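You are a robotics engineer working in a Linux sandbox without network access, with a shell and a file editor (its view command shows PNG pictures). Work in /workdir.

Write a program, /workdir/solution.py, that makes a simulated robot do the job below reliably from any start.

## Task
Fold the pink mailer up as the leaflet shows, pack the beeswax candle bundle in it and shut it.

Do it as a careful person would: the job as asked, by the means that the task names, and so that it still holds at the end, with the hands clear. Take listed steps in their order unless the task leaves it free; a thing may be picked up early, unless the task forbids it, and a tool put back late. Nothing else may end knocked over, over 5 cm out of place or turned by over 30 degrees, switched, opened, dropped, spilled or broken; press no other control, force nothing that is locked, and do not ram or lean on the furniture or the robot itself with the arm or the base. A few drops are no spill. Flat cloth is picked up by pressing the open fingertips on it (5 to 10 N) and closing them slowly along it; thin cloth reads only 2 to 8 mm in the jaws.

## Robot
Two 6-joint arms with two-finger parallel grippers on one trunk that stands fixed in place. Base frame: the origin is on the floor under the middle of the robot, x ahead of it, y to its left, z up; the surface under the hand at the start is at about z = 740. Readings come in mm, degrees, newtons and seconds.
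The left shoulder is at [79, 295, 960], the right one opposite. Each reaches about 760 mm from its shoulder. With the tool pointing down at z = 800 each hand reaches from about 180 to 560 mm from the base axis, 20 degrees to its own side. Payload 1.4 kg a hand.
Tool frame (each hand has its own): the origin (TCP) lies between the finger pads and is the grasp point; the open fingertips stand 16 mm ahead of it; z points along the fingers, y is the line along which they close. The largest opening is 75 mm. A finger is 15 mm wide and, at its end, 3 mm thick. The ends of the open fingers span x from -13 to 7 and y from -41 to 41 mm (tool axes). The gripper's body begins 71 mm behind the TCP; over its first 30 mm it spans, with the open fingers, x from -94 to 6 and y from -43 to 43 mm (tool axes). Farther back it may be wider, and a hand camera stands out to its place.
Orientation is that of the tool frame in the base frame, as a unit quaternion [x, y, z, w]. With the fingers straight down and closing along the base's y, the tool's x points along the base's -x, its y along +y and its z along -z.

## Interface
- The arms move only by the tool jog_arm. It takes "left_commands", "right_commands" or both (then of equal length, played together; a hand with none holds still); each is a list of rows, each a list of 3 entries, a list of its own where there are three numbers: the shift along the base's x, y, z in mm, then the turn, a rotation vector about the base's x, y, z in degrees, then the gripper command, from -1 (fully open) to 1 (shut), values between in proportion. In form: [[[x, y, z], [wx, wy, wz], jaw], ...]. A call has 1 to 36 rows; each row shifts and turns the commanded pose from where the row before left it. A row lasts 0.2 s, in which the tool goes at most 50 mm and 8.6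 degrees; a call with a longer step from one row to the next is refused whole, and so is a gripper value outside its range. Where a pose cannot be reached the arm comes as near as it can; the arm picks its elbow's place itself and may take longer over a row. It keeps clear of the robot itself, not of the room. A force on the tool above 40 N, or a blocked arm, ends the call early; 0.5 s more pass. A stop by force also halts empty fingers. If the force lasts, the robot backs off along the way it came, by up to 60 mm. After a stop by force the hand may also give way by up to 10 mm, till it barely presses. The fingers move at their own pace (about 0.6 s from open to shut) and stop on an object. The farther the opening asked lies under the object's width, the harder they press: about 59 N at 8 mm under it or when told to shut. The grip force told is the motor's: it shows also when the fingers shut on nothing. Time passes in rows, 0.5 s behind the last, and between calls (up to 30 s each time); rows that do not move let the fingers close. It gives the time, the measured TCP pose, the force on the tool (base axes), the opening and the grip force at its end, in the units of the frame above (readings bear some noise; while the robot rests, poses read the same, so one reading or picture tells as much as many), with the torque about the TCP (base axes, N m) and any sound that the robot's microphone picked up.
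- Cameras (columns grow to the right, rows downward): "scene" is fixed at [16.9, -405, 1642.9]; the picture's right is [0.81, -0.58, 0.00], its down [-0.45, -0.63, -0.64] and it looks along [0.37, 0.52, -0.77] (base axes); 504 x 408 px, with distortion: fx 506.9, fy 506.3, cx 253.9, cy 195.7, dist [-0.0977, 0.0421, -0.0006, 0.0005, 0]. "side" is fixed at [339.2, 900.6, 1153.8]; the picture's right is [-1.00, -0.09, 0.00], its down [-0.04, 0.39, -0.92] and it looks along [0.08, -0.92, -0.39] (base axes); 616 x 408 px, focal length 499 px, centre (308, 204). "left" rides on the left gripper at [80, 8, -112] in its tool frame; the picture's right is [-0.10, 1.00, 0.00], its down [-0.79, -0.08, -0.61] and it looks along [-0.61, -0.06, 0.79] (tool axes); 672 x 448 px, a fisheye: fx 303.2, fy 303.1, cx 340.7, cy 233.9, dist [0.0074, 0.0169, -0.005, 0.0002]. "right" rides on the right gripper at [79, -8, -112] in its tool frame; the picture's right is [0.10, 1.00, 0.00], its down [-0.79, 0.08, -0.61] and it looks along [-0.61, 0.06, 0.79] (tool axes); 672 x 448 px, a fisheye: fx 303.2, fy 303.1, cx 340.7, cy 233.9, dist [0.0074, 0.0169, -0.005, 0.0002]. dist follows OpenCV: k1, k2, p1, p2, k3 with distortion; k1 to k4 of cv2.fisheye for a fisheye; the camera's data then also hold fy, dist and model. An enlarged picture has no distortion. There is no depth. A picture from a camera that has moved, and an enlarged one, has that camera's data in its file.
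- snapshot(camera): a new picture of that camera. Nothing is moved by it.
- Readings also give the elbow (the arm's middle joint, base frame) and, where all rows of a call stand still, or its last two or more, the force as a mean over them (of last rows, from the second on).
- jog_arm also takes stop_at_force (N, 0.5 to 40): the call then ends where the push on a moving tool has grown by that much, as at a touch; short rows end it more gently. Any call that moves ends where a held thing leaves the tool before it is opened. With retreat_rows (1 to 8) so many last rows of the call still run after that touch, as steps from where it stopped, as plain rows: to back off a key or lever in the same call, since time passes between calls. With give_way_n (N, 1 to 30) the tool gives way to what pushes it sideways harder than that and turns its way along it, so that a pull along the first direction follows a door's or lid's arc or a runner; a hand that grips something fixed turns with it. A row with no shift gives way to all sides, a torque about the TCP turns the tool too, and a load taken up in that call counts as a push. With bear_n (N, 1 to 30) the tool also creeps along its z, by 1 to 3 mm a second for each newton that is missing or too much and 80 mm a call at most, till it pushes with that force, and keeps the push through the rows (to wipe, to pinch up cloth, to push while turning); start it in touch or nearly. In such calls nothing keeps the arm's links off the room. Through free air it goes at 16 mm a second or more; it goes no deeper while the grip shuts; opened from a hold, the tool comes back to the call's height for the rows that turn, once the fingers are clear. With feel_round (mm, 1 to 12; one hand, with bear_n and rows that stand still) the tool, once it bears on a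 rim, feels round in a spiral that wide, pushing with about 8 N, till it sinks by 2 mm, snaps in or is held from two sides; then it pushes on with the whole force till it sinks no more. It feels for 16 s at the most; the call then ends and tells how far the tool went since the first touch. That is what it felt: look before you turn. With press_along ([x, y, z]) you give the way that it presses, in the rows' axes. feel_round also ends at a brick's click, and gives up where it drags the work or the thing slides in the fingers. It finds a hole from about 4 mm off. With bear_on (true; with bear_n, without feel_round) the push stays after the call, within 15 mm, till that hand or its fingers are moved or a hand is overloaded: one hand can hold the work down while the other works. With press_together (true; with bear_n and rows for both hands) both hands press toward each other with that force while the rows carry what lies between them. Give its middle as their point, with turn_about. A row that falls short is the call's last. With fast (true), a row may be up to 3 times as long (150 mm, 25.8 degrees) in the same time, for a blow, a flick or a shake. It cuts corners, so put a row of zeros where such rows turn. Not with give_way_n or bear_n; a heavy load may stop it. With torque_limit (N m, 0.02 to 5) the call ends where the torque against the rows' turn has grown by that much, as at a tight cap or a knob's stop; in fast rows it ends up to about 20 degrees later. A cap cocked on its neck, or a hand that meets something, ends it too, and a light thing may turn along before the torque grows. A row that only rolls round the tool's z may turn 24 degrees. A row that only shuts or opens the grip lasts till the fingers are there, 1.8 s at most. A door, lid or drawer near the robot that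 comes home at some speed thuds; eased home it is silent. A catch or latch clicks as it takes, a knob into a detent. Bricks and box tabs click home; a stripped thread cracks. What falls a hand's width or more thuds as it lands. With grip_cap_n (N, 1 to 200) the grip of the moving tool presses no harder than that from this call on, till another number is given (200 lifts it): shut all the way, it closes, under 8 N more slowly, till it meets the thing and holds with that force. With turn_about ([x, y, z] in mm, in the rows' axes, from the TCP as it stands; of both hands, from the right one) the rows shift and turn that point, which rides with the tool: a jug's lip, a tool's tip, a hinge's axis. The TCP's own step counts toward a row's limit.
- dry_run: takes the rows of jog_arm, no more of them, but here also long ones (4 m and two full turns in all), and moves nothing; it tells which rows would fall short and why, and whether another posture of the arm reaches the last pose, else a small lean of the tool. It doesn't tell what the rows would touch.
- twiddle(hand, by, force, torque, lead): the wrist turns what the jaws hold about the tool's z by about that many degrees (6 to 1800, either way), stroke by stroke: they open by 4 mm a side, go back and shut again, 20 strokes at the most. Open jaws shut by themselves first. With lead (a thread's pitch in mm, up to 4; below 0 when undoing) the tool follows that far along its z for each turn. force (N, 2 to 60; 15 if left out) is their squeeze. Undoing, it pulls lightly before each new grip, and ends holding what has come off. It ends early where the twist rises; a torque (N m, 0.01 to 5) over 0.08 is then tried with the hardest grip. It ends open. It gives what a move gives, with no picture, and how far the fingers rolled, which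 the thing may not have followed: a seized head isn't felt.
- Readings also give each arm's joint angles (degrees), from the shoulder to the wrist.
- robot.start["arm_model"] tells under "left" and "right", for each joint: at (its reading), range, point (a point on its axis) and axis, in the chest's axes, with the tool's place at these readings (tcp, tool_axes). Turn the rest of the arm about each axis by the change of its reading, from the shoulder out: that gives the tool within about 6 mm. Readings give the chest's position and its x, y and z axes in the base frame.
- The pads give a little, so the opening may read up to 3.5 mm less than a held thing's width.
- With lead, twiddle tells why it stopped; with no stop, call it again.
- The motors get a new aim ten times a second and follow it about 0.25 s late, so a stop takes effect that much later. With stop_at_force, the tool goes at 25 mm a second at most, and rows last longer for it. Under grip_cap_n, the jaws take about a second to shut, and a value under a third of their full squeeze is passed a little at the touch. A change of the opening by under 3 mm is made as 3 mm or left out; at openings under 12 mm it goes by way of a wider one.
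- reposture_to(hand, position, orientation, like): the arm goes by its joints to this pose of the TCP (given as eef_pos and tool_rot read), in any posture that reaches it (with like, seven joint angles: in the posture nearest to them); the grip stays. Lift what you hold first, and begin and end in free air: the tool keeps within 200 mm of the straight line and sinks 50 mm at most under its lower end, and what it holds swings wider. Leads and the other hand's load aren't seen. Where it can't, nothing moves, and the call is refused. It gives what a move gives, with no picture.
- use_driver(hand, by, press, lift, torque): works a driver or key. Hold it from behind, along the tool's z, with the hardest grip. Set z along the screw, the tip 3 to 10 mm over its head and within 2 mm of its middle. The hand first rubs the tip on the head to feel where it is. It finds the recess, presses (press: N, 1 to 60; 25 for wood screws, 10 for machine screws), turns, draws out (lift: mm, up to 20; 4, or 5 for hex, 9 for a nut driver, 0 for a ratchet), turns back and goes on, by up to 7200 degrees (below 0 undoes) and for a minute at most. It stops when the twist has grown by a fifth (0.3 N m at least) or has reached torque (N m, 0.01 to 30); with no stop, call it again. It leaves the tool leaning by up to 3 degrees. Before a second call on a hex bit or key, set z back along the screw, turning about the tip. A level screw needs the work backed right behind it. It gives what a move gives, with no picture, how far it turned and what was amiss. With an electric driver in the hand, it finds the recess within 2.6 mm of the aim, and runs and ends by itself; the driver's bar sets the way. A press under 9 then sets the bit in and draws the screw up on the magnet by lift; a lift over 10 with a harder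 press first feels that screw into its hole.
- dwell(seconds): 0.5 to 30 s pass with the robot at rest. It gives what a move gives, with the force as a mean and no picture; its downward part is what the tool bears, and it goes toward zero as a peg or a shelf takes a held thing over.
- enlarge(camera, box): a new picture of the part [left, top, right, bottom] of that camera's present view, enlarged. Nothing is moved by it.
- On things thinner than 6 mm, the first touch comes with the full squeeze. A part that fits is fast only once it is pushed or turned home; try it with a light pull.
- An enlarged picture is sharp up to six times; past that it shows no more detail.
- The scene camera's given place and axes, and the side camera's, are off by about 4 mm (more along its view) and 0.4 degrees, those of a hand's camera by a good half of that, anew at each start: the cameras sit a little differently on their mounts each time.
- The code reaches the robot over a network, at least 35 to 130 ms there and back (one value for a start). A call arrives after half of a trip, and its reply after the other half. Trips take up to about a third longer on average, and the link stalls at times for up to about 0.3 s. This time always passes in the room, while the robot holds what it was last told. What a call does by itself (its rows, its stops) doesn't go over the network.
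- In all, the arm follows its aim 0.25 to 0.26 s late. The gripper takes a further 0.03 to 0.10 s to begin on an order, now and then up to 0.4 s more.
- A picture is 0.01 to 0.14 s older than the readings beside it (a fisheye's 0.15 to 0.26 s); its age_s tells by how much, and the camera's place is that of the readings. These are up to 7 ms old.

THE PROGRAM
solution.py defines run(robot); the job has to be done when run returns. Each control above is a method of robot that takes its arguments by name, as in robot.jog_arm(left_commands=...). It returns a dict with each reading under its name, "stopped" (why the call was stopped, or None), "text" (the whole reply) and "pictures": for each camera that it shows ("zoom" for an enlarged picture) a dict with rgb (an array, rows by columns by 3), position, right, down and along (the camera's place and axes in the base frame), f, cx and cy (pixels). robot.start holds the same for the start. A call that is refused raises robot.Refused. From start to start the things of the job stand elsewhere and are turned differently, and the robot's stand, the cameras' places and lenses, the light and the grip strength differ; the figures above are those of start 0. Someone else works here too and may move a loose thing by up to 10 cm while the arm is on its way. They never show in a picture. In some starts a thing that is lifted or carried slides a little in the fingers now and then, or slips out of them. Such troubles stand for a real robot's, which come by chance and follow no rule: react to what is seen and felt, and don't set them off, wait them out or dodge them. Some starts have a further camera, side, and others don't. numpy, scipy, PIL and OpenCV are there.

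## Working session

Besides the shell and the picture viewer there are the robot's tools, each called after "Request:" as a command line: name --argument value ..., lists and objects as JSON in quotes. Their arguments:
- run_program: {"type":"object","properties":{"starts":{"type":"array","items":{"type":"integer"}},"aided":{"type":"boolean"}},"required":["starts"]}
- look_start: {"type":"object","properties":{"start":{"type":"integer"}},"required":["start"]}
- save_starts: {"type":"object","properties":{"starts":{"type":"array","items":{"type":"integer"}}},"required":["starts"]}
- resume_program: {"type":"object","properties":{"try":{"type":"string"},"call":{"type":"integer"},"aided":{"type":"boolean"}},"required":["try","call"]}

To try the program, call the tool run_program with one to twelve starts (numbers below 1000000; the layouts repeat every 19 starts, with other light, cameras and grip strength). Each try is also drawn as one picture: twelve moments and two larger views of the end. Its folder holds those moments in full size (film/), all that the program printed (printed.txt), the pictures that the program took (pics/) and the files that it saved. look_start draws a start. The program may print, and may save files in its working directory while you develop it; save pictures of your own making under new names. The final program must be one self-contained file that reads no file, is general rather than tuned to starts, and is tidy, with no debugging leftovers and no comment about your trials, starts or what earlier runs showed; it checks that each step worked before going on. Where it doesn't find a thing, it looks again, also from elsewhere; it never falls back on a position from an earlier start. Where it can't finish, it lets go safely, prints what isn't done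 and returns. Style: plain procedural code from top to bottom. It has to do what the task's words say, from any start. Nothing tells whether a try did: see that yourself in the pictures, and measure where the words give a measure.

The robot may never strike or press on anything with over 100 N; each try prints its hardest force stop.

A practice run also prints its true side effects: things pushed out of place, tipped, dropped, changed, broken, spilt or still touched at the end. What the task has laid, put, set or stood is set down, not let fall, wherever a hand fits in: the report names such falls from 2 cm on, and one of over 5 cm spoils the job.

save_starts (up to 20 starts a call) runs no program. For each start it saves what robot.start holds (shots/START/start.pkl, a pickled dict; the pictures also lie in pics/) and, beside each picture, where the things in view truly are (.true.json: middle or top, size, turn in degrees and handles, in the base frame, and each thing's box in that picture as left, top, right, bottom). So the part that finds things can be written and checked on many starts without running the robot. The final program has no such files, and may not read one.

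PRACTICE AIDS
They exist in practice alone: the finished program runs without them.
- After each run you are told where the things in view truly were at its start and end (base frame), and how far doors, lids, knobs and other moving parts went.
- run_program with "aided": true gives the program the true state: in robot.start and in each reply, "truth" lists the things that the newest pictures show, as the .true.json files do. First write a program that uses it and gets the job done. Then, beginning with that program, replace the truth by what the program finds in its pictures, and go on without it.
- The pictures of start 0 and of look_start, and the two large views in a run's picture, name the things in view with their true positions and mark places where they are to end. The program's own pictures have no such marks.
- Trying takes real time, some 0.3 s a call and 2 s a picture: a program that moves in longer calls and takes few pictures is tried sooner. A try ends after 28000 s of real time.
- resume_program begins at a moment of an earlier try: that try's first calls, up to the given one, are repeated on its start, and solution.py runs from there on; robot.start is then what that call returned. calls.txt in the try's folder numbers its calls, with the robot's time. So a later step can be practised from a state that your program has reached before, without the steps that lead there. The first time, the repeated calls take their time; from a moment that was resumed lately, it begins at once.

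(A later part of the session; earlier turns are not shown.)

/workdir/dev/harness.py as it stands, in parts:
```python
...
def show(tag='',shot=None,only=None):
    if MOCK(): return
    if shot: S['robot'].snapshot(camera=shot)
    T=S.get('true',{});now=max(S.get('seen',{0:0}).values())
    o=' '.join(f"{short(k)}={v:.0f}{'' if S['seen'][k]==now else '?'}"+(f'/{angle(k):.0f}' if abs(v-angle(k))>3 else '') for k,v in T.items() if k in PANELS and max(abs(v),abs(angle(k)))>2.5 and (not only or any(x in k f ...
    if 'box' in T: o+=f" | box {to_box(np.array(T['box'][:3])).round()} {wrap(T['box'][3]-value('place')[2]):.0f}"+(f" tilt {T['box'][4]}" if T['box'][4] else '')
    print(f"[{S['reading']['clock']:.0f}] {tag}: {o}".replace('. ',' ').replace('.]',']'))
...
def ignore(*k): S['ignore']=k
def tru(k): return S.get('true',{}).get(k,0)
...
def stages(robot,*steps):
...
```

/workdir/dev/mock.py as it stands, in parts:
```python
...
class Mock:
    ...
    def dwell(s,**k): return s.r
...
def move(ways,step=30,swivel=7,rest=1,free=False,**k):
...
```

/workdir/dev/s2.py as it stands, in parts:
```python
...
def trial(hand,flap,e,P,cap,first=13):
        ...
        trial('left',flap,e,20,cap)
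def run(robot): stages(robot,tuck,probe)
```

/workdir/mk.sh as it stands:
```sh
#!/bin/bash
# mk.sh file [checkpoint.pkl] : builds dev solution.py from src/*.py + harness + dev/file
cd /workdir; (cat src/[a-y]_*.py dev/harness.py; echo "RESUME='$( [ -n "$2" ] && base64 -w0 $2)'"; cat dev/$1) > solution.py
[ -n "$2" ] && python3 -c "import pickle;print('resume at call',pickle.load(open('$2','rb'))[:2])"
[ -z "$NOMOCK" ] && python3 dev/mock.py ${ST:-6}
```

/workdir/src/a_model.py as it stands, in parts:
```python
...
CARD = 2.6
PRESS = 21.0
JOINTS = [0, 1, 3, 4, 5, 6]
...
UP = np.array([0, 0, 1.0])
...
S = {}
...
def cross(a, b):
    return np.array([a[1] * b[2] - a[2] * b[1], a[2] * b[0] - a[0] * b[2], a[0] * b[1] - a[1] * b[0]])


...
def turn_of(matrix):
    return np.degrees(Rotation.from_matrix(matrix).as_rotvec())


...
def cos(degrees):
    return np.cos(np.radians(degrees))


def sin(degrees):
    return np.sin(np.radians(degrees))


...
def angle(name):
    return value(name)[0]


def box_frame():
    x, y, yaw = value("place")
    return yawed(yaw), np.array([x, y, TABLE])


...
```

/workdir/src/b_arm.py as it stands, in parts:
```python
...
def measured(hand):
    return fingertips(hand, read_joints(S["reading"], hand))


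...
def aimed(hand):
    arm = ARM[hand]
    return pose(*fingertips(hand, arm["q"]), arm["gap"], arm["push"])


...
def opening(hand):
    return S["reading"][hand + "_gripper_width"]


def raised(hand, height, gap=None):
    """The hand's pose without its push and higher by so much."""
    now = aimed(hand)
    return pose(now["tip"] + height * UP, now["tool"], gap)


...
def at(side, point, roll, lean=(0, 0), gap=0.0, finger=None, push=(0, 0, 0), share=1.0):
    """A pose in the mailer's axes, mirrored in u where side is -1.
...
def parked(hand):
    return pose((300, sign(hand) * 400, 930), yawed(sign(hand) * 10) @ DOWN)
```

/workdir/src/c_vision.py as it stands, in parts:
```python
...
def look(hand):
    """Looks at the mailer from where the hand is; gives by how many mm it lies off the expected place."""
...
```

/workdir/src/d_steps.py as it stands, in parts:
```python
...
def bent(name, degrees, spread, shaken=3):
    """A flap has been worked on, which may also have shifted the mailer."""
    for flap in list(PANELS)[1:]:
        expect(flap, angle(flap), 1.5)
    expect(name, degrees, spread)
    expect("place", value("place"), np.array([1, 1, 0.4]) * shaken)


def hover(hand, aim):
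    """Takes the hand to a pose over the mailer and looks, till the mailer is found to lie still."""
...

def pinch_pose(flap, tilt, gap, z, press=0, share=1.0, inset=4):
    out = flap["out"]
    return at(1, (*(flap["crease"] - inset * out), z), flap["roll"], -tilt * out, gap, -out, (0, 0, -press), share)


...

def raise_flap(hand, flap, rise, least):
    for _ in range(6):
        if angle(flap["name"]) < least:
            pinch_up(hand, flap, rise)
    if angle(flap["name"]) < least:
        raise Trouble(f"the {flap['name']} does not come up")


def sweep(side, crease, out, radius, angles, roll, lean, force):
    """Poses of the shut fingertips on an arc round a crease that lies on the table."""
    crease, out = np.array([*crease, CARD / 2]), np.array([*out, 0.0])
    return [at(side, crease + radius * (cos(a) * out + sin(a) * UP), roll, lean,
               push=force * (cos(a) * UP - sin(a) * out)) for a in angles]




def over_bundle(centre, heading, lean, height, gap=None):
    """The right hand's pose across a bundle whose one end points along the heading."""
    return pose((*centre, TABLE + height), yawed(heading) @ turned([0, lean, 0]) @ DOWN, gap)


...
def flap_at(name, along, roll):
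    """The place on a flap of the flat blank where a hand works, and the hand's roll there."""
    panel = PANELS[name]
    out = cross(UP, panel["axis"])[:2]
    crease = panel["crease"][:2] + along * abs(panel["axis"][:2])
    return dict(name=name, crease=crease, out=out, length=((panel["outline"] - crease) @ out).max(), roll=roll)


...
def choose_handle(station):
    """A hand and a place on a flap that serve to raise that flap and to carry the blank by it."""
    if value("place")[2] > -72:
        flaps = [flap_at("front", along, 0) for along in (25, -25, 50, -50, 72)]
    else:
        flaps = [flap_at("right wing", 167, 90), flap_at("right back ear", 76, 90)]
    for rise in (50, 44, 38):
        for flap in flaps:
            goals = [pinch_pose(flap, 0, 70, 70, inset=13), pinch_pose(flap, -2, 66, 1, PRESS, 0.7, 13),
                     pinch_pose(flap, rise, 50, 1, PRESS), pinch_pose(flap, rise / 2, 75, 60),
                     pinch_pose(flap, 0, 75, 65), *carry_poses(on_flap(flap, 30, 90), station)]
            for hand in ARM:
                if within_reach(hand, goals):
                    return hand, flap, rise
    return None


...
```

```bash
cd /workdir; python3 - <<'E'
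s=open('dev/s1.py').read()
s=s[:s.index('def run(robot)')]
s+='''def trial(hand,flap,e,P,cap,first=17):
    wide=flap['length']+23;span=flap['length'];tilt=-2+e;o=f"s{tru('front'):.0f} "
    hover(hand, lambda: pinch_pose(flap, 0, wide, 60, inset=first))
    def rep(): return f"w{opening(hand)-span:.1f},g{S['reading'][hand+'_finger_force']:.0f},a{tru(flap['name']):.0f},r{turn_of(measured(hand)[1]@aimed(hand)['tool'].T)@box_frame()[0]@cross(UP,(*-flap['out'],0)):.1f},F{S['reading'][hand+'_ft_force'][2]:.0f} "
    try:
        move({hand: [pinch_pose(flap, tilt, wide, 25, inset=first),pinch_pose(flap, tilt, wide, 7, inset=first)]}, step=9, free=True)
        move({hand: [pinch_pose(flap, tilt, wide, 3, inset=first), pinch_pose(flap, tilt, wide, 1, 10, 0.5, first)]}, step=3)
        move({hand: [pinch_pose(flap, tilt, span + first, 1, 10, 0.5, first), pinch_pose(flap, tilt, span + first, 1, P, .8, first)]})
        move({hand: [dict(pinch_pose(flap, tilt, span + first, 1, P, .8, first), gap=span+first-7)]},rest=1,grip_cap_n=cap);o+=rep()
        move({hand: [dict(pinch_pose(flap, 13, span + first-4, 1, P,1,first-4), gap=span-1)]}, swivel=4, rest=0);o+=rep()
        move({hand: [pinch_pose(flap, 10, wide, 1, 8), pinch_pose(flap, 5, wide, 1, 3),pinch_pose(flap, 5, wide, 4)]},grip_cap_n=200)
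    except Trouble: o+=' STOP';move({hand:[raised(hand,10,wide)]},grip_cap_n=200)
    move({hand:[pinch_pose(flap, 0, wide, 20),at(1,(25,-95,20),0),at(1,(25,-95,2),0,push=(0,0,-10))]});S['robot'].dwell(seconds=8)
    move({hand:[raised(hand,30)]});bent(flap['name'],2,3)
    print(P,cap,e,o)
def probe():
    flap=flap_at('front',25,0);ignore('front');move({'left':[parked('left')]})
    for P,cap in((21,12),(21,16),(24,14)):
      for e in(0,1,-1,.5):
        trial('left',flap,e,P,cap)
def run(robot): stages(robot,tuck,probe)
'''
open('dev/s2.py','w').write(s)
E
./mk.sh s2.py runs/058_start6/ck_tuck.pkl
```

```text
resume at call (92, 'tuck')
mock ok 344
```

Request:
resume_program --try "058_start6" --call 92 --aided true

```text
start 6: the program ran to its end; ended at 490 s after 133 calls; force stops 0; side effects: none; picture: runs/063_start6/film.png
truly, at the start (base frame, mm): pink mailer middle [323.0, 268.0, 741.0], turned -90.0 degrees; beeswax candle bundle middle [485.0, -208.0, 757.0], turned -54.0 degrees; pink mailer inside top [327.0, 268.0, 743.0], turned -90.0 degrees; pink mailer front wall middle [244.0, 267.0, 741.0], turned to 0.0 degrees (shut 90.0, open 0.0); pink mailer left front ear middle [244.0, 383.0, 741.0], turned to -0.0 degrees (shut 90.0, open 0.0); pink mailer left outer wall middle [322.0, 389.0, 741.0], turned to -0.0 degrees (shut 90.0, open 0.0); pink mailer back wall middle [403.0, 268.0, 741.0], turned to -0.0 degrees (shut 90.0, open 0.0); pink mailer right front ear middle [246.0, 151.0, 741.0], turned to -0.0 degrees (shut 90.0, open 0.0); pink mailer left wall top middle [322.0, 418.0, 741.0], turned to 0.0 degrees (shut 90.0, open 0.0); pink mailer right outer wall middle [324.0, 146.0, 741.0], turned to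 -0.0 degrees (shut 90.0, open 0.0); pink mailer left back ear middle [400.0, 384.0, 741.0], turned to 0.0 degrees (shut 90.0, open 0.0); pink mailer left inner wall middle [322.0, 446.0, 741.0], turned to 0.0 degrees (shut 90.0, open 0.0); pink mailer right wall top middle [324.0, 117.0, 741.0], turned to 0.0 degrees (shut 90.0, open 0.0); pink mailer right back ear middle [402.0, 152.0, 741.0], turned to 0.0 degrees (shut 90.0, open 0.0); pink mailer right inner wall middle [324.0, 89.0, 741.0], turned to 0.0 degrees (shut 90.0, open 0.0); pink mailer lid middle [481.0, 269.0, 741.0], turned to -0.0 degrees (shut 90.0, open 0.0)
truly, at the end (base frame, mm): pink mailer middle [291.0, 60.0, 742.0], turned -4.0 degrees; beeswax candle bundle middle [398.0, -467.0, 757.0], turned 63.0 degrees; pink mailer inside top [292.0, 64.0, 743.0], turned -4.0 degrees; pink mailer front wall middle [286.0, -19.0, 744.0], turned to 4.7 degrees (shut 90.0, open 0.0); pink mailer right front ear middle [402.0, -25.0, 744.0], turned to 1.2 degrees (shut 90.0, open 0.0); pink mailer right outer wall middle [413.0, 53.0, 742.0], turned to 0.4 degrees (shut 90.0, open 0.0); pink mailer left front ear middle [171.0, -10.0, 744.0], turned to 1.0 degrees (shut 90.0, open 0.0); pink mailer right wall top middle [441.0, 51.0, 742.0], turned to -0.1 degrees (shut 90.0, open 0.0); pink mailer right inner wall middle [470.0, 49.0, 742.0], turned to -0.0 degrees (shut 90.0, open 0.0); pink mailer back wall middle [296.0, 140.0, 742.0], turned to -0.2 degrees (shut 90.0, open 0.0); pink mailer left outer wall middle [170.0, 68.0, 742.0], turned to 0.0 degrees (shut 90.0, open 0.0); pink mailer right back ear middle [412.0, 131.0, 742.0], turned to 0.3 degrees (shut 90.0, open 0.0); pink mailer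 left wall top middle [141.0, 70.0, 742.0], turned to 0.1 degrees (shut 90.0, open 0.0); pink mailer left back ear middle [181.0, 146.0, 742.0], turned to 0.9 degrees (shut 90.0, open 0.0); pink mailer left inner wall middle [113.0, 72.0, 742.0], turned to 0.0 degrees (shut 90.0, open 0.0); pink mailer lid middle [301.0, 217.0, 742.0], turned to -0.0 degrees (shut 90.0, open 0.0)
truly, parts that move: pink mailer front wall turns from 90 (shut) to 0 (open) degrees: 0 at the start, 0 to 22.2 on the way, 4.7 at the end; pink mailer left front ear turns from 90 (shut) to 0 (open) degrees: -0 at the start, -0 to 1.4 on the way, 1 at the end; pink mailer left outer wall turns from 90 (shut) to 0 (open) degrees: -0 at the start, -0 to 0.1 on the way, 0 at the end; pink mailer back wall turns from 90 (shut) to 0 (open) degrees: -0 at the start, -0.4 to 0.1 on the way, -0.2 at the end; pink mailer right front ear turns from 90 (shut) to 0 (open) degrees: -0 at the start, -0 to 1.4 on the way, 1.2 at the end; pink mailer left wall top turns from 90 (shut) to 0 (open) degrees: 0 at the start, 0 to 0.2 on the way, 0.1 at the end; pink mailer right outer wall turns from 90 (shut) to 0 (open) degrees: -0 at the start, -0 to 0.5 on the way, 0.4 at the end; pink mailer left back ear turns from 90 (shut) to 0 (open) degrees: 0 at the start, 0 to 1.2 on the way, 0.9 at the end
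21 12 0 s0 w12.9,g10,a0,r0.1,F16 w10.0,g10,a17,r-1.3,F18 
21 12 1 s1 w13.6,g16,a1,r-0.4,F19 w12.9,g10,a18,r-1.8,F18 
21 12 -1 s2 w10.3,g5,a2,r0.8,F18 w3.1,g11,a18,r-0.9,F17 
21 12 0.5 s2 w15.8,g13,a2,r-0.1,F18 w14.8,g7,a19,r-1.9,F18 
21 16 0 s3 w15.1,g9,a3,r0.2,F18 w13.9,g10,a19,r-2.0,F18 
21 16 1 s3 w15.8,g11,a4,r-0.3,F18 w14.4,g12,a19,r-1.9,F17 
21 16 -1 s4 w10.8,g5,a4,r0.8,F18 w9.3,g9,a18,r-1.6,F18 
21 16 0.5 s4 w15.3,g11,a4,r-0.2,F19 w12.4,g11,a19,r-1.8,F18 
24 14 0 s4 w14.6,g16,a4,r0.1,F20 w13.6,g10,a19,r-2.0,F20 
24 14 1 s4 w16.3,g15,a5,r-0.3,F21 w15.6,g9,a19,r-2.1,F21 
24 14 -1 s4 w11.0,g11,a4,r0.8,F20 w9.1,g11,a19,r-0.8,F20 
24 14 0.5 s4 w15.3,g16,a4,r-0.5,F22 w14.1,g10,a22,r-2.3,F22 
[490] end: fr=5 rw=14? tu=18? | box [-0 -3  2] -1
== probe call 225
```

```bash
cd /workdir
python3 - <<'E'
s=open('src/d_steps.py').read()
a=s.index("def pinch_pose");b=s.index("def raise_flap")
s=s[:a]+'''def pinch_pose(flap, tilt, gap, z, press=0, share=1.0, inset=17):
    out = flap["out"]
    return at(1, (*(flap["crease"] - inset * out), z), flap["roll"], -tilt * out, gap, -out, (0, 0, -press), share)


def pinch_up(hand, flap, rise):
    """Raises a flap some way: one finger stands on the card behind the crease, the other takes the edge up."""
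    wide = flap["length"] + 23
    hover(hand, lambda: pinch_pose(flap, 0, wide, 70))
    start = max(angle(flap["name"]), 0)
    span = flap["length"] * cos(start) - start / 15
    move({hand: [pinch_pose(flap, -1.5, wide, 25)]})
    move({hand: [pinch_pose(flap, -1.5, wide, 7)]}, step=7, free=True)
    move({hand: [pinch_pose(flap, -1.5, wide, 3), pinch_pose(flap, -1.5, wide, 1, 10, 0.5)]}, step=3)
    pressed = pinch_pose(flap, -1.5, span + 17, 1, PRESS, 0.8)
    move({hand: [pinch_pose(flap, -1.5, span + 17, 1, 10, 0.5), pressed]})
    move({hand: [dict(pressed, gap=span + 10)]}, grip_cap_n=14)
    print(f"w{opening(hand)-span:.1f},g{S['reading'][hand+'_finger_force']:.0f}", end=' ')
    move({hand: [dict(pinch_pose(flap, tilt, span + 12 * cos(tilt), 1, PRESS, 1, 12), gap=span - 1 - tilt / 12)
                 for tilt in np.arange(rise % 3.9 + 1, rise + 2, 3.9)]}, swivel=8)
    print(f"w{opening(hand)-span:.1f},g{S['reading'][hand+'_finger_force']:.0f},a{tru(flap['name']):.0f}")
    move({hand: [pinch_pose(flap, rise, wide - 5, 1, 8, 1, 12), pinch_pose(flap, rise - 5, wide, 1, 3, 1, 12)]},
         rest=2, grip_cap_n=200)
    move({hand: [pinch_pose(flap, rise - 5, wide, 4, inset=12), pinch_pose(flap, rise / 2, wide, 70, inset=4)]}, rest=2)
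    bent(flap["name"], start + 18, 8)
    look(hand);show('pinched')


'''+s[b:]
s=s.replace("pinch_pose(flap, 0, 70, 70, inset=13), pinch_pose(flap, -2, 66, 1, PRESS, 0.7, 13),","pinch_pose(flap, 0, 70, 70), pinch_pose(flap, -2, 66, 1, PRESS, 0.7),").replace("pinch_pose(flap, rise, 50, 1, PRESS), pinch_pose(flap, rise / 2, 75, 60),","pinch_pose(flap, rise, 55, 1, PRESS, 1, 12), pinch_pose(flap, rise / 2, 75, 60, inset=4),").replace("pinch_pose(flap, 0, 75, 65), *carry","pinch_pose(flap, 0, 75, 65, inset=4), *carry")
a=s.index("def sweep(");b=s.index("def over_bundle")
s=s[:a]+s[b:]
open('src/d_steps.py','w').write(s)
E
sed -i 's/^PRESS = 21.0/PRESS = 22.0/' src/a_model.py; ./mk.sh s1.py runs/058_start6/ck_tuck.pkl
```

```text
resume at call (92, 'tuck')
mock ok 385
lid: l joint 4 J4[ 10 -47 146]; r front 6 tip[ 15 -58 17]@[ 9 -66 29]
ears1: r joint 6 J4[209 36 163]
roll1: r right front ear 0 tip[ 92 -12 19]@[ 98 -10 35]; hands 37 [373 40 742][356 -92 759]
```

Request:
resume_program --try "058_start6" --call 92 --aided true

```text
start 6: the program ran to its end; ended at 202 s after 20 calls; force stops 1, the hardest at 40 N; side effects: mailer is still touched; picture: runs/064_start6/film.png
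truly, at the start (base frame, mm): pink mailer middle [323.0, 268.0, 741.0], turned -90.0 degrees; beeswax candle bundle middle [485.0, -208.0, 757.0], turned -54.0 degrees; pink mailer inside top [327.0, 268.0, 743.0], turned -90.0 degrees; pink mailer front wall middle [244.0, 267.0, 741.0], turned to 0.0 degrees (shut 90.0, open 0.0); pink mailer left front ear middle [244.0, 383.0, 741.0], turned to -0.0 degrees (shut 90.0, open 0.0); pink mailer left outer wall middle [322.0, 389.0, 741.0], turned to -0.0 degrees (shut 90.0, open 0.0); pink mailer back wall middle [403.0, 268.0, 741.0], turned to -0.0 degrees (shut 90.0, open 0.0); pink mailer right front ear middle [246.0, 151.0, 741.0], turned to -0.0 degrees (shut 90.0, open 0.0); pink mailer left wall top middle [322.0, 418.0, 741.0], turned to 0.0 degrees (shut 90.0, open 0.0); pink mailer right outer wall middle [324.0, 146.0, 741.0], turned to -0.0 degrees (shut 90.0, open 0.0); pink mailer left back ear middle [400.0, 384.0, 741.0], turned to 0.0 degrees (shut 90.0, open 0.0); pink mailer left inner wall middle [322.0, 446.0, 741.0], turned to 0.0 degrees (shut 90.0, open 0.0); pink mailer right wall top middle [324.0, 117.0, 741.0], turned to 0.0 degrees (shut 90.0, open 0.0); pink mailer right back ear middle [402.0, 152.0, 741.0], turned to 0.0 degrees (shut 90.0, open 0.0); pink mailer right inner wall middle [324.0, 89.0, 741.0], turned to 0.0 degrees (shut 90.0, open 0.0); pink mailer lid middle [481.0, 269.0, 741.0], turned to -0.0 degrees (shut 90.0, open 0.0)
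truly, at the end (base frame, mm): pink mailer middle [296.0, 65.0, 741.0], turned 0.0 degrees; beeswax candle bundle middle [398.0, -467.0, 757.0], turned 63.0 degrees; pink mailer inside top [296.0, 69.0, 743.0], turned 0.0 degrees; pink mailer front wall middle [296.0, -12.0, 752.0], turned to 25.2 degrees (shut 90.0, open 0.0); pink mailer right front ear middle [412.0, -10.0, 752.0], turned to 0.1 degrees (shut 90.0, open 0.0); pink mailer right outer wall middle [417.0, 66.0, 742.0], turned to 0.5 degrees (shut 90.0, open 0.0); pink mailer left front ear middle [180.0, -11.0, 752.0], turned to 1.1 degrees (shut 90.0, open 0.0); pink mailer right wall top middle [446.0, 66.0, 742.0], turned to -0.0 degrees (shut 90.0, open 0.0); pink mailer back wall middle [295.0, 145.0, 742.0], turned to 0.0 degrees (shut 90.0, open 0.0); pink mailer left outer wall middle [174.0, 65.0, 741.0], turned to -0.1 degrees (shut 90.0, open 0.0); pink mailer right back ear middle [411.0, 144.0, 742.0], turned to 0.4 degrees (shut 90.0, open 0.0); pink mailer right inner wall middle [474.0, 66.0, 742.0], turned to -0.0 degrees (shut 90.0, open 0.0); pink mailer left wall top middle [145.0, 64.0, 741.0], turned to 0.1 degrees (shut 90.0, open 0.0); pink mailer left back ear middle [180.0, 143.0, 742.0], turned to 1.1 degrees (shut 90.0, open 0.0); pink mailer left inner wall middle [117.0, 64.0, 741.0], turned to 0.1 degrees (shut 90.0, open 0.0); pink mailer lid middle [295.0, 223.0, 742.0], turned to -0.0 degrees (shut 90.0, open 0.0)
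truly, parts that move: pink mailer front wall turns from 90 (shut) to 0 (open) degrees: 0 at the start, 0 to 28.1 on the way, 25.2 at the end; pink mailer left front ear turns from 90 (shut) to 0 (open) degrees: -0 at the start, -0 to 1.2 on the way, 1.1 at the end; pink mailer left outer wall turns from 90 (shut) to 0 (open) degrees: -0 at the start, -0.1 to -0 on the way, -0.1 at the end; pink mailer back wall turns from 90 (shut) to 0 (open) degrees: -0 at the start, -0 to 0.1 on the way, 0 at the end; pink mailer right front ear turns from 90 (shut) to 0 (open) degrees: -0 at the start, -0 to 0.1 on the way, 0.1 at the end; pink mailer left wall top turns from 90 (shut) to 0 (open) degrees: 0 at the start, 0 to 0.2 on the way, 0.1 at the end; pink mailer right outer wall turns from 90 (shut) to 0 (open) degrees: -0 at the start, -0 to 0.5 on the way, 0.5 at the end; pink mailer left back ear turns from 90 (shut) to 0 (open) degrees: 0 at the start, 0 to 1.2 on the way, 1.1 at the end
w13.9,g16 w-5.1,g0,a9
[184] pinched: fr=9 rw=14? tu=18? | box [ 3 -2  2] -0
w16.3,g13   !! 202.1 ['stopped in row 14 (left hand): the force on the tool passed its limit at 40 N (the readings are from after the stop); the commanded pose is now the measured one']
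TROUBLE a move was stopped: stopped in row 14 (left hand): the force on the tool passed its limit at 40 N (the readings are from after the stop); the commanded pose is now the measured one
[202] end: fr=28/9 rw=14? tu=18? | box [4 5 1] -0
```

```bash
cd /workdir; ls runs/064_start6/film; tail -12 runs/064_start6/calls.txt | cut -c1-200; python3 -c "
import cv2
im=cv2.imread('runs/064_start6/film.png');cv2.imwrite('/tmp/m.png',im[400:])"
```

```text
00_160s.png
01_160s.png
02_169s.png
03_169s.png
04_181s.png
05_181s.png
06_191s.png
07_191s.png
08_202s.png
09_202s.png
10_202s.png
11_202s.png
101 180.5 s jog_arm
102 182.6 s jog_arm
103 184.4 s jog_arm
104 184.5 s snapshot
105 186.6 s jog_arm
106 186.7 s snapshot
107 188.0 s jog_arm
108 189.5 s jog_arm
109 191.3 s jog_arm
110 193.0 s jog_arm
111 198.8 s jog_arm
112 202.1 s jog_arm
```

View /tmp/m.png

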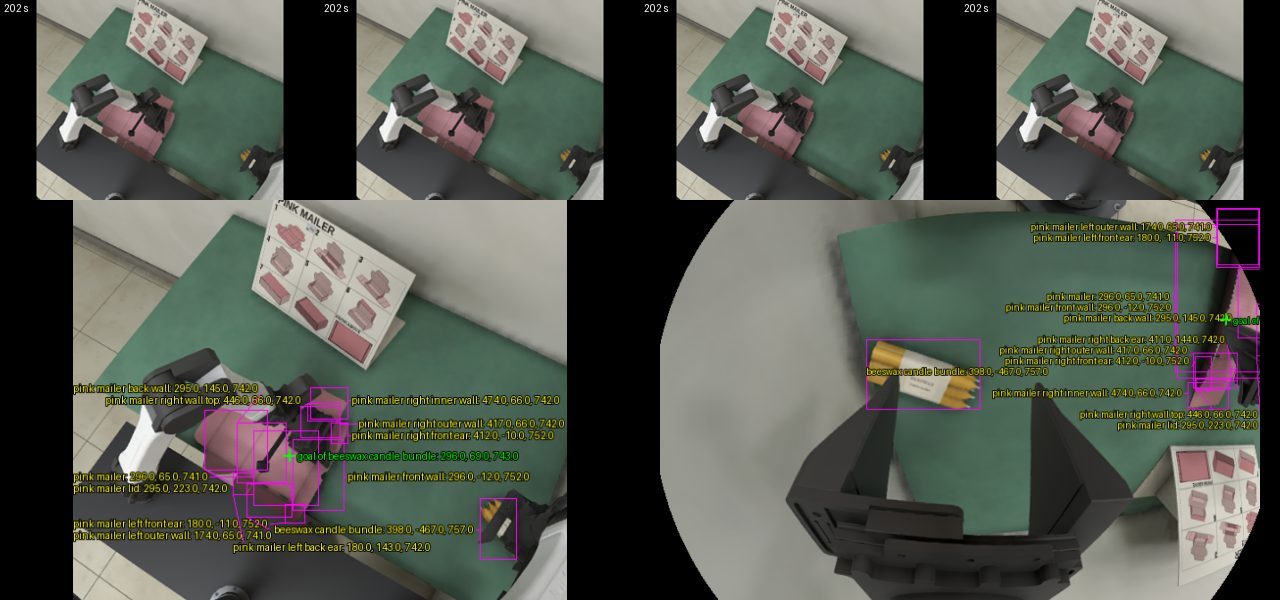

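```bash
cd /workdir; python3 - <<'E'
s=open('src/d_steps.py').read()
a=s.index('    move({hand: [dict(pinch_pose(flap, tilt, span + 12');b=s.index('    print(f"w{opening(hand)-span:.1f},g{S[\'reading\'][hand+\'_finger_force\']:.0f},a')
s=s[:a]+'''    bent(flap["name"], start + 15, 10)
    move({hand: [dict(pinch_pose(flap, tilt, span + 12 * cos(tilt), 1, PRESS - tilt / 12, 1, 12), gap=span - 1 - tilt / 12)
                 for tilt in rise * sin(np.linspace(4, 90, 20))]}, rest=0)
'''+s[b:]
s=s.replace('''    bent(flap["name"], start + 18, 8)
''','')
s=s.replace('''            pinch_up(hand, flap, rise)
''','''            try:
                pinch_up(hand, flap, rise)
            except Trouble as trouble:
                print(trouble)
                move({hand: [raised(hand, 3, 75)]}, rest=3, grip_cap_n=200)
                move({hand: [raised(hand, 70)]}, rest=2)
                look(hand)
''')
s=s.replace("move({hand: [dict(pressed, gap=span + 10)]}, grip_cap_n=14)","move({hand: [dict(pressed, gap=span + 10)]}, rest=0, grip_cap_n=14)")
open('src/d_steps.py','w').write(s)
E
./mk.sh s1.py runs/058_start6/ck_tuck.pkl
```

```text
resume at call (92, 'tuck')
mock ok 389
lid: l joint 4 J4[ 10 -48 148]; r front 6 tip[ 15 -58 17]@[ 9 -66 29]
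ears1: r joint 6 J4[209 36 163]
roll1: r right front ear 0 tip[ 92 -12 19]@[ 98 -10 35]; hands 37 [373 40 742][356 -92 759]
```

Request:
resume_program --try "058_start6" --call 92 --aided true

```text
start 6: the program ran to its end; ended at 381 s after 101 calls; force stops 1, the hardest at 40 N; side effects: none; picture: runs/065_start6/film.png
truly, at the start (base frame, mm): pink mailer middle [323.0, 268.0, 741.0], turned -90.0 degrees; beeswax candle bundle middle [485.0, -208.0, 757.0], turned -54.0 degrees; pink mailer inside top [327.0, 268.0, 743.0], turned -90.0 degrees; pink mailer front wall middle [244.0, 267.0, 741.0], turned to 0.0 degrees (shut 90.0, open 0.0); pink mailer left front ear middle [244.0, 383.0, 741.0], turned to -0.0 degrees (shut 90.0, open 0.0); pink mailer left outer wall middle [322.0, 389.0, 741.0], turned to -0.0 degrees (shut 90.0, open 0.0); pink mailer back wall middle [403.0, 268.0, 741.0], turned to -0.0 degrees (shut 90.0, open 0.0); pink mailer right front ear middle [246.0, 151.0, 741.0], turned to -0.0 degrees (shut 90.0, open 0.0); pink mailer left wall top middle [322.0, 418.0, 741.0], turned to 0.0 degrees (shut 90.0, open 0.0); pink mailer right outer wall middle [324.0, 146.0, 741.0], turned to -0.0 degrees (shut 90.0, open 0.0); pink mailer left back ear middle [400.0, 384.0, 741.0], turned to 0.0 degrees (shut 90.0, open 0.0); pink mailer left inner wall middle [322.0, 446.0, 741.0], turned to 0.0 degrees (shut 90.0, open 0.0); pink mailer right wall top middle [324.0, 117.0, 741.0], turned to 0.0 degrees (shut 90.0, open 0.0); pink mailer right back ear middle [402.0, 152.0, 741.0], turned to 0.0 degrees (shut 90.0, open 0.0); pink mailer right inner wall middle [324.0, 89.0, 741.0], turned to 0.0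 degrees (shut 90.0, open 0.0); pink mailer lid middle [481.0, 269.0, 741.0], turned to -0.0 degrees (shut 90.0, open 0.0)
truly, at the end (base frame, mm): pink mailer middle [371.0, 3.0, 741.0], turned -92.0 degrees; beeswax candle bundle middle [398.0, -467.0, 757.0], turned 63.0 degrees; pink mailer inside top [375.0, 3.0, 743.0], turned -92.0 degrees; pink mailer right lid wing middle [476.0, -103.0, 831.0], turned to -5.4 degrees (shut 90.0, open 0.0); pink mailer left outer wall middle [375.0, 124.0, 742.0], turned to 0.4 degrees (shut 90.0, open 0.0); pink mailer back wall middle [438.0, 1.0, 764.0], turned to 60.7 degrees (shut 90.0, open 0.0); pink mailer front wall middle [316.0, 5.0, 767.0], turned to 87.6 degrees (shut 90.0, open 0.0); pink mailer right back ear middle [434.0, -115.0, 762.0], turned to -0.8 degrees (shut 90.0, open 0.0); pink mailer left back ear middle [440.0, 117.0, 762.0], turned to -0.8 degrees (shut 90.0, open 0.0); pink mailer left front ear middle [314.0, 120.0, 765.0], turned to -12.9 degrees (shut 90.0, open 0.0); pink mailer left wall top middle [375.0, 153.0, 742.0], turned to 0.2 degrees (shut 90.0, open 0.0); pink mailer left inner wall middle [376.0, 182.0, 742.0], turned to 0.2 degrees (shut 90.0, open 0.0); pink mailer lid middle [477.0, 0.0, 831.0], turned to -1.6 degrees (shut 90.0, open 0.0); pink mailer left lid wing middle [480.0, 103.0, 832.0], turned to 1.3 degrees (shut 90.0, open 0.0); pink mailer right outer wall middle [368.0, -119.0, 742.0], turned to 0.4 degrees (shut 90.0, open 0.0); pink mailer right wall top middle [367.0, -147.0, 742.0], turned to -0.0 degrees (shut 90.0, open 0.0)
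truly, parts that move: pink mailer front wall turns from 90 (shut) to 0 (open) degrees: 0 at the start, 0 to 148.1 on the way, 87.6 at the end; pink mailer left front ear turns from 90 (shut) to 0 (open) degrees: -0 at the start, -27.8 to 1.2 on the way, -12.9 at the end; pink mailer left outer wall turns from 90 (shut) to 0 (open) degrees: -0 at the start, -1.9 to 0.4 on the way, 0.4 at the end; pink mailer back wall turns from 90 (shut) to 0 (open) degrees: -0 at the start, -0 to 138.4 on the way, 60.7 at the end; pink mailer right front ear turns from 90 (shut) to 0 (open) degrees: -0 at the start, -27.8 to 0.1 on the way, -12.9 at the end; pink mailer left wall top turns from 90 (shut) to 0 (open) degrees: 0 at the start, 0 to 0.2 on the way, 0.2 at the end; pink mailer right outer wall turns from 90 (shut) to 0 (open) degrees: -0 at the start, -0 to 0.9 on the way, 0.4 at the end; pink mailer left back ear turns from 90 (shut) to 0 (open) degrees: 0 at the start, -5.7 to 1.2 on the way, -0.8 at the end
u=18? | box [ 3 -2  2] -1
w16.3,g14 w-2.9,g17,a58
[209] pinched: fr=26 rw=14? tu=18? | box [ 3 -2  2] -0
w11.3,g7 w-4.7,g0,a96
[227] pinched: fr=49 rw=14? tu=18? | box [ 2 -2  2] 0
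[227] end: fr=49 rw=14? tu=18? | box [ 2 -2  2] 0
== front call 126
e[-0.8 3.8 0 ] r[ 1.2 -0.1 0.2] F[ 4 -4 -1] w2.4 g60
[236] stood: fr=86/50 rw=14? tu=18? | box [-3  1  3] 0 tilt 2
[240] overfolded: fr=148/50 lfe=-28/1 rfe=-28/-0 rw=14 tu=18? | box [2 1 1] 0
e[ 1.9 2.2 -0.3] r[ 1 -0.2 0.3] F[-1 2 12] w2.9 g59
[255] end: fr=88 lfe=-13 rfe=-13 rw=14? tu=18? | box [ 2 -2  2] -0
== front2 call 137
w17.2,g16 w-4.2,g7,a66
[279] pinched: fr=87 lfe=-13? rfe=-13? rw=14 tu=32 | box [ 7 -2  2] -0
hold e[ 1.7 -6.3 -3.6] r[-1.7 -0.5 -0.4] F[-2 -5 25] w0.0 g46
e[0.9 1.8 1.8] r[-0.4 0.3 -0.1] F[-0 3 -2] w2.9 g8
[304] lid: fr=87 lfe=-13? ba=41/-0 rfe=-13 li=4/0 rw=14 tu=45/33 | box [ 6 -3  1] -0
hold e[ 0.3 -3.8 -0.4] r[-0.5 0.3 -0.7] F[-2 -7 15] w0.0 g46
[323] back: fr=87 lfe=-13 ba=124/41 rfe=-13 li=7/3 rw=14 tu=-24/45 | box [ 7 -7  3] 1 tilt 1
15 e[ 3 -5.5 0.8] r[-1.2 -0.6 0.3] F[-4 7 0] w2.9 g9 e[-0.3 -3.8 -0.7] r[-0.4 0.5 -0.7] F[-4 -7 15] w0.0 g46
[328] back: fr=87 lfe=-13 ba=125/41 rfe=-13 li=4 rw=14 tu=-24/45 | box [  4 -11   1] 1
15 e[ 1.4 -6.8 1.1] r[-1.4 -0.3 0.5] F[-2 5 -0] w2.9 g8
[330] back: fr=87 lfe=-13 ba=137/41 rfe=-13 li=11/3 rw=14 tu=-42/45 | box [  4 -11   1] 1
15 e[ 2.3 -6.3 3.6] r[-1.9 -0.6 0.3] F[-4 7 2] w3.1 g9
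[344] end: fr=87 lfe=-13 ba=81 rfe=-13 rw=14 tu=4 | box [ 7 -1  1] 0
== lid call 174
SEE FAILED 33 left (np.float64(48.821892735343425), np.float64(14.0))
SEE FAILED 34 left (np.float64(48.821892735343425), np.float64(14.0))
SEE FAILED 36 left (np.float64(50.21149269069545), np.float64(17.0))
e[ 2.2 -0.6 3.1] r[-0.5 -0  0.3] F[-3 2 -0] w2.4 g60
[358] carried: fr=89 lfe=-13 ba=78 rfe=-13 rw=14 tu=4? | box [ 84 -62   3] -91 tilt 1
e[ 2.9 -1.7 2.3] r[-0.8 -0  0.8] F[ 3 -3 2] w2.4 g60
[366] end: fr=88? lfe=-13 ba=78? rfe=-13 rw=14 tu=4 | box [5 3 1] 1
== to_b call 185
hold e[-5.1 -4 -3.2] r[-0.8 1.5 0.4] F[-3 -3 25] w0.0 g44
  !! 381.0 ['stopped in row 6 (left hand): the force on the tool passed its limit at 40 N (the readings are from after the stop); the commanded pose is now the measured one']
TROUBLE a move was stopped: stopped in row 6 (left hand): the force on the tool passed its limit at 40 N (the readings are from after the stop); the commanded pose is now the measured one
[381] end: fr=88 lfe=-13 ba=60/68 rfe=-13? li=-2/3 rw=-5/9 tu=4? | box [ 3 -2  1] -3
```

```bash
cd /workdir; ls; ls runs | tail -5; wc -l src/*.py dev/*.py; cat runs/065_start6/calls.txt | tail -25
```

```text
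dev
geo.py
m.png
mk.sh
mockall.sh
mont.py
ov.py
ov0.png
ov10.png
pics
rect.py
rect_raw.png
rect_uv.npy
runs
shots
solution.py
src
src_old
start0
061_start6
062_start6
063_start6
064_start6
065_start6
   184 src/a_model.py
   227 src/b_arm.py
   256 src/c_vision.py
   383 src/d_steps.py
    20 dev/an1.py
    38 dev/an2.py
    17 dev/an3.py
    12 dev/an4.py
    17 dev/an5.py
    18 dev/an6.py
    12 dev/an7.py
    12 dev/an8.py
    22 dev/e1.py
    17 dev/e10.py
    16 dev/e11.py
    15 dev/e12.py
    32 dev/e13.py
    29 dev/e2.py
    16 dev/e3.py
    26 dev/e4.py
    26 dev/e5.py
    20 dev/e6.py
    22 dev/e7.py
    26 dev/e8.py
    21 dev/e9.py
    26 dev/e9b.py
    37 dev/exp_cal.py
    84 dev/harness.py
    42 dev/kin.py
     5 dev/lib.py
   154 dev/lib1.py
    93 dev/mock.py
    25 dev/opt.py
    20 dev/ov.py
    49 dev/s1.py
    69 dev/s2.py
    23 dev/s3.py
    16 dev/top.py
    57 dev/vis0.py
    15 dev/vt2.py
    11 dev/vt3.py
    26 dev/vtest.py
  2236 total
169 329.9 s jog_arm
170 338.6 s dwell
171 341.2 s jog_arm
172 342.4 s jog_arm
173 343.8 s jog_arm
174 343.9 s snapshot
175 346.6 s jog_arm
176 346.8 s snapshot
177 347.0 s snapshot
178 348.6 s jog_arm
179 350.4 s jog_arm
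180 352.6 s jog_arm
181 358.4 s jog_arm
182 359.7 s jog_arm
183 361.5 s jog_arm
184 361.6 s snapshot
185 365.5 s jog_arm
186 369.9 s jog_arm
187 370.0 s snapshot
188 371.7 s jog_arm
189 373.4 s jog_arm
190 375.2 s jog_arm
191 379.0 s jog_arm
192 379.1 s snapshot
193 381.0 s jog_arm
```

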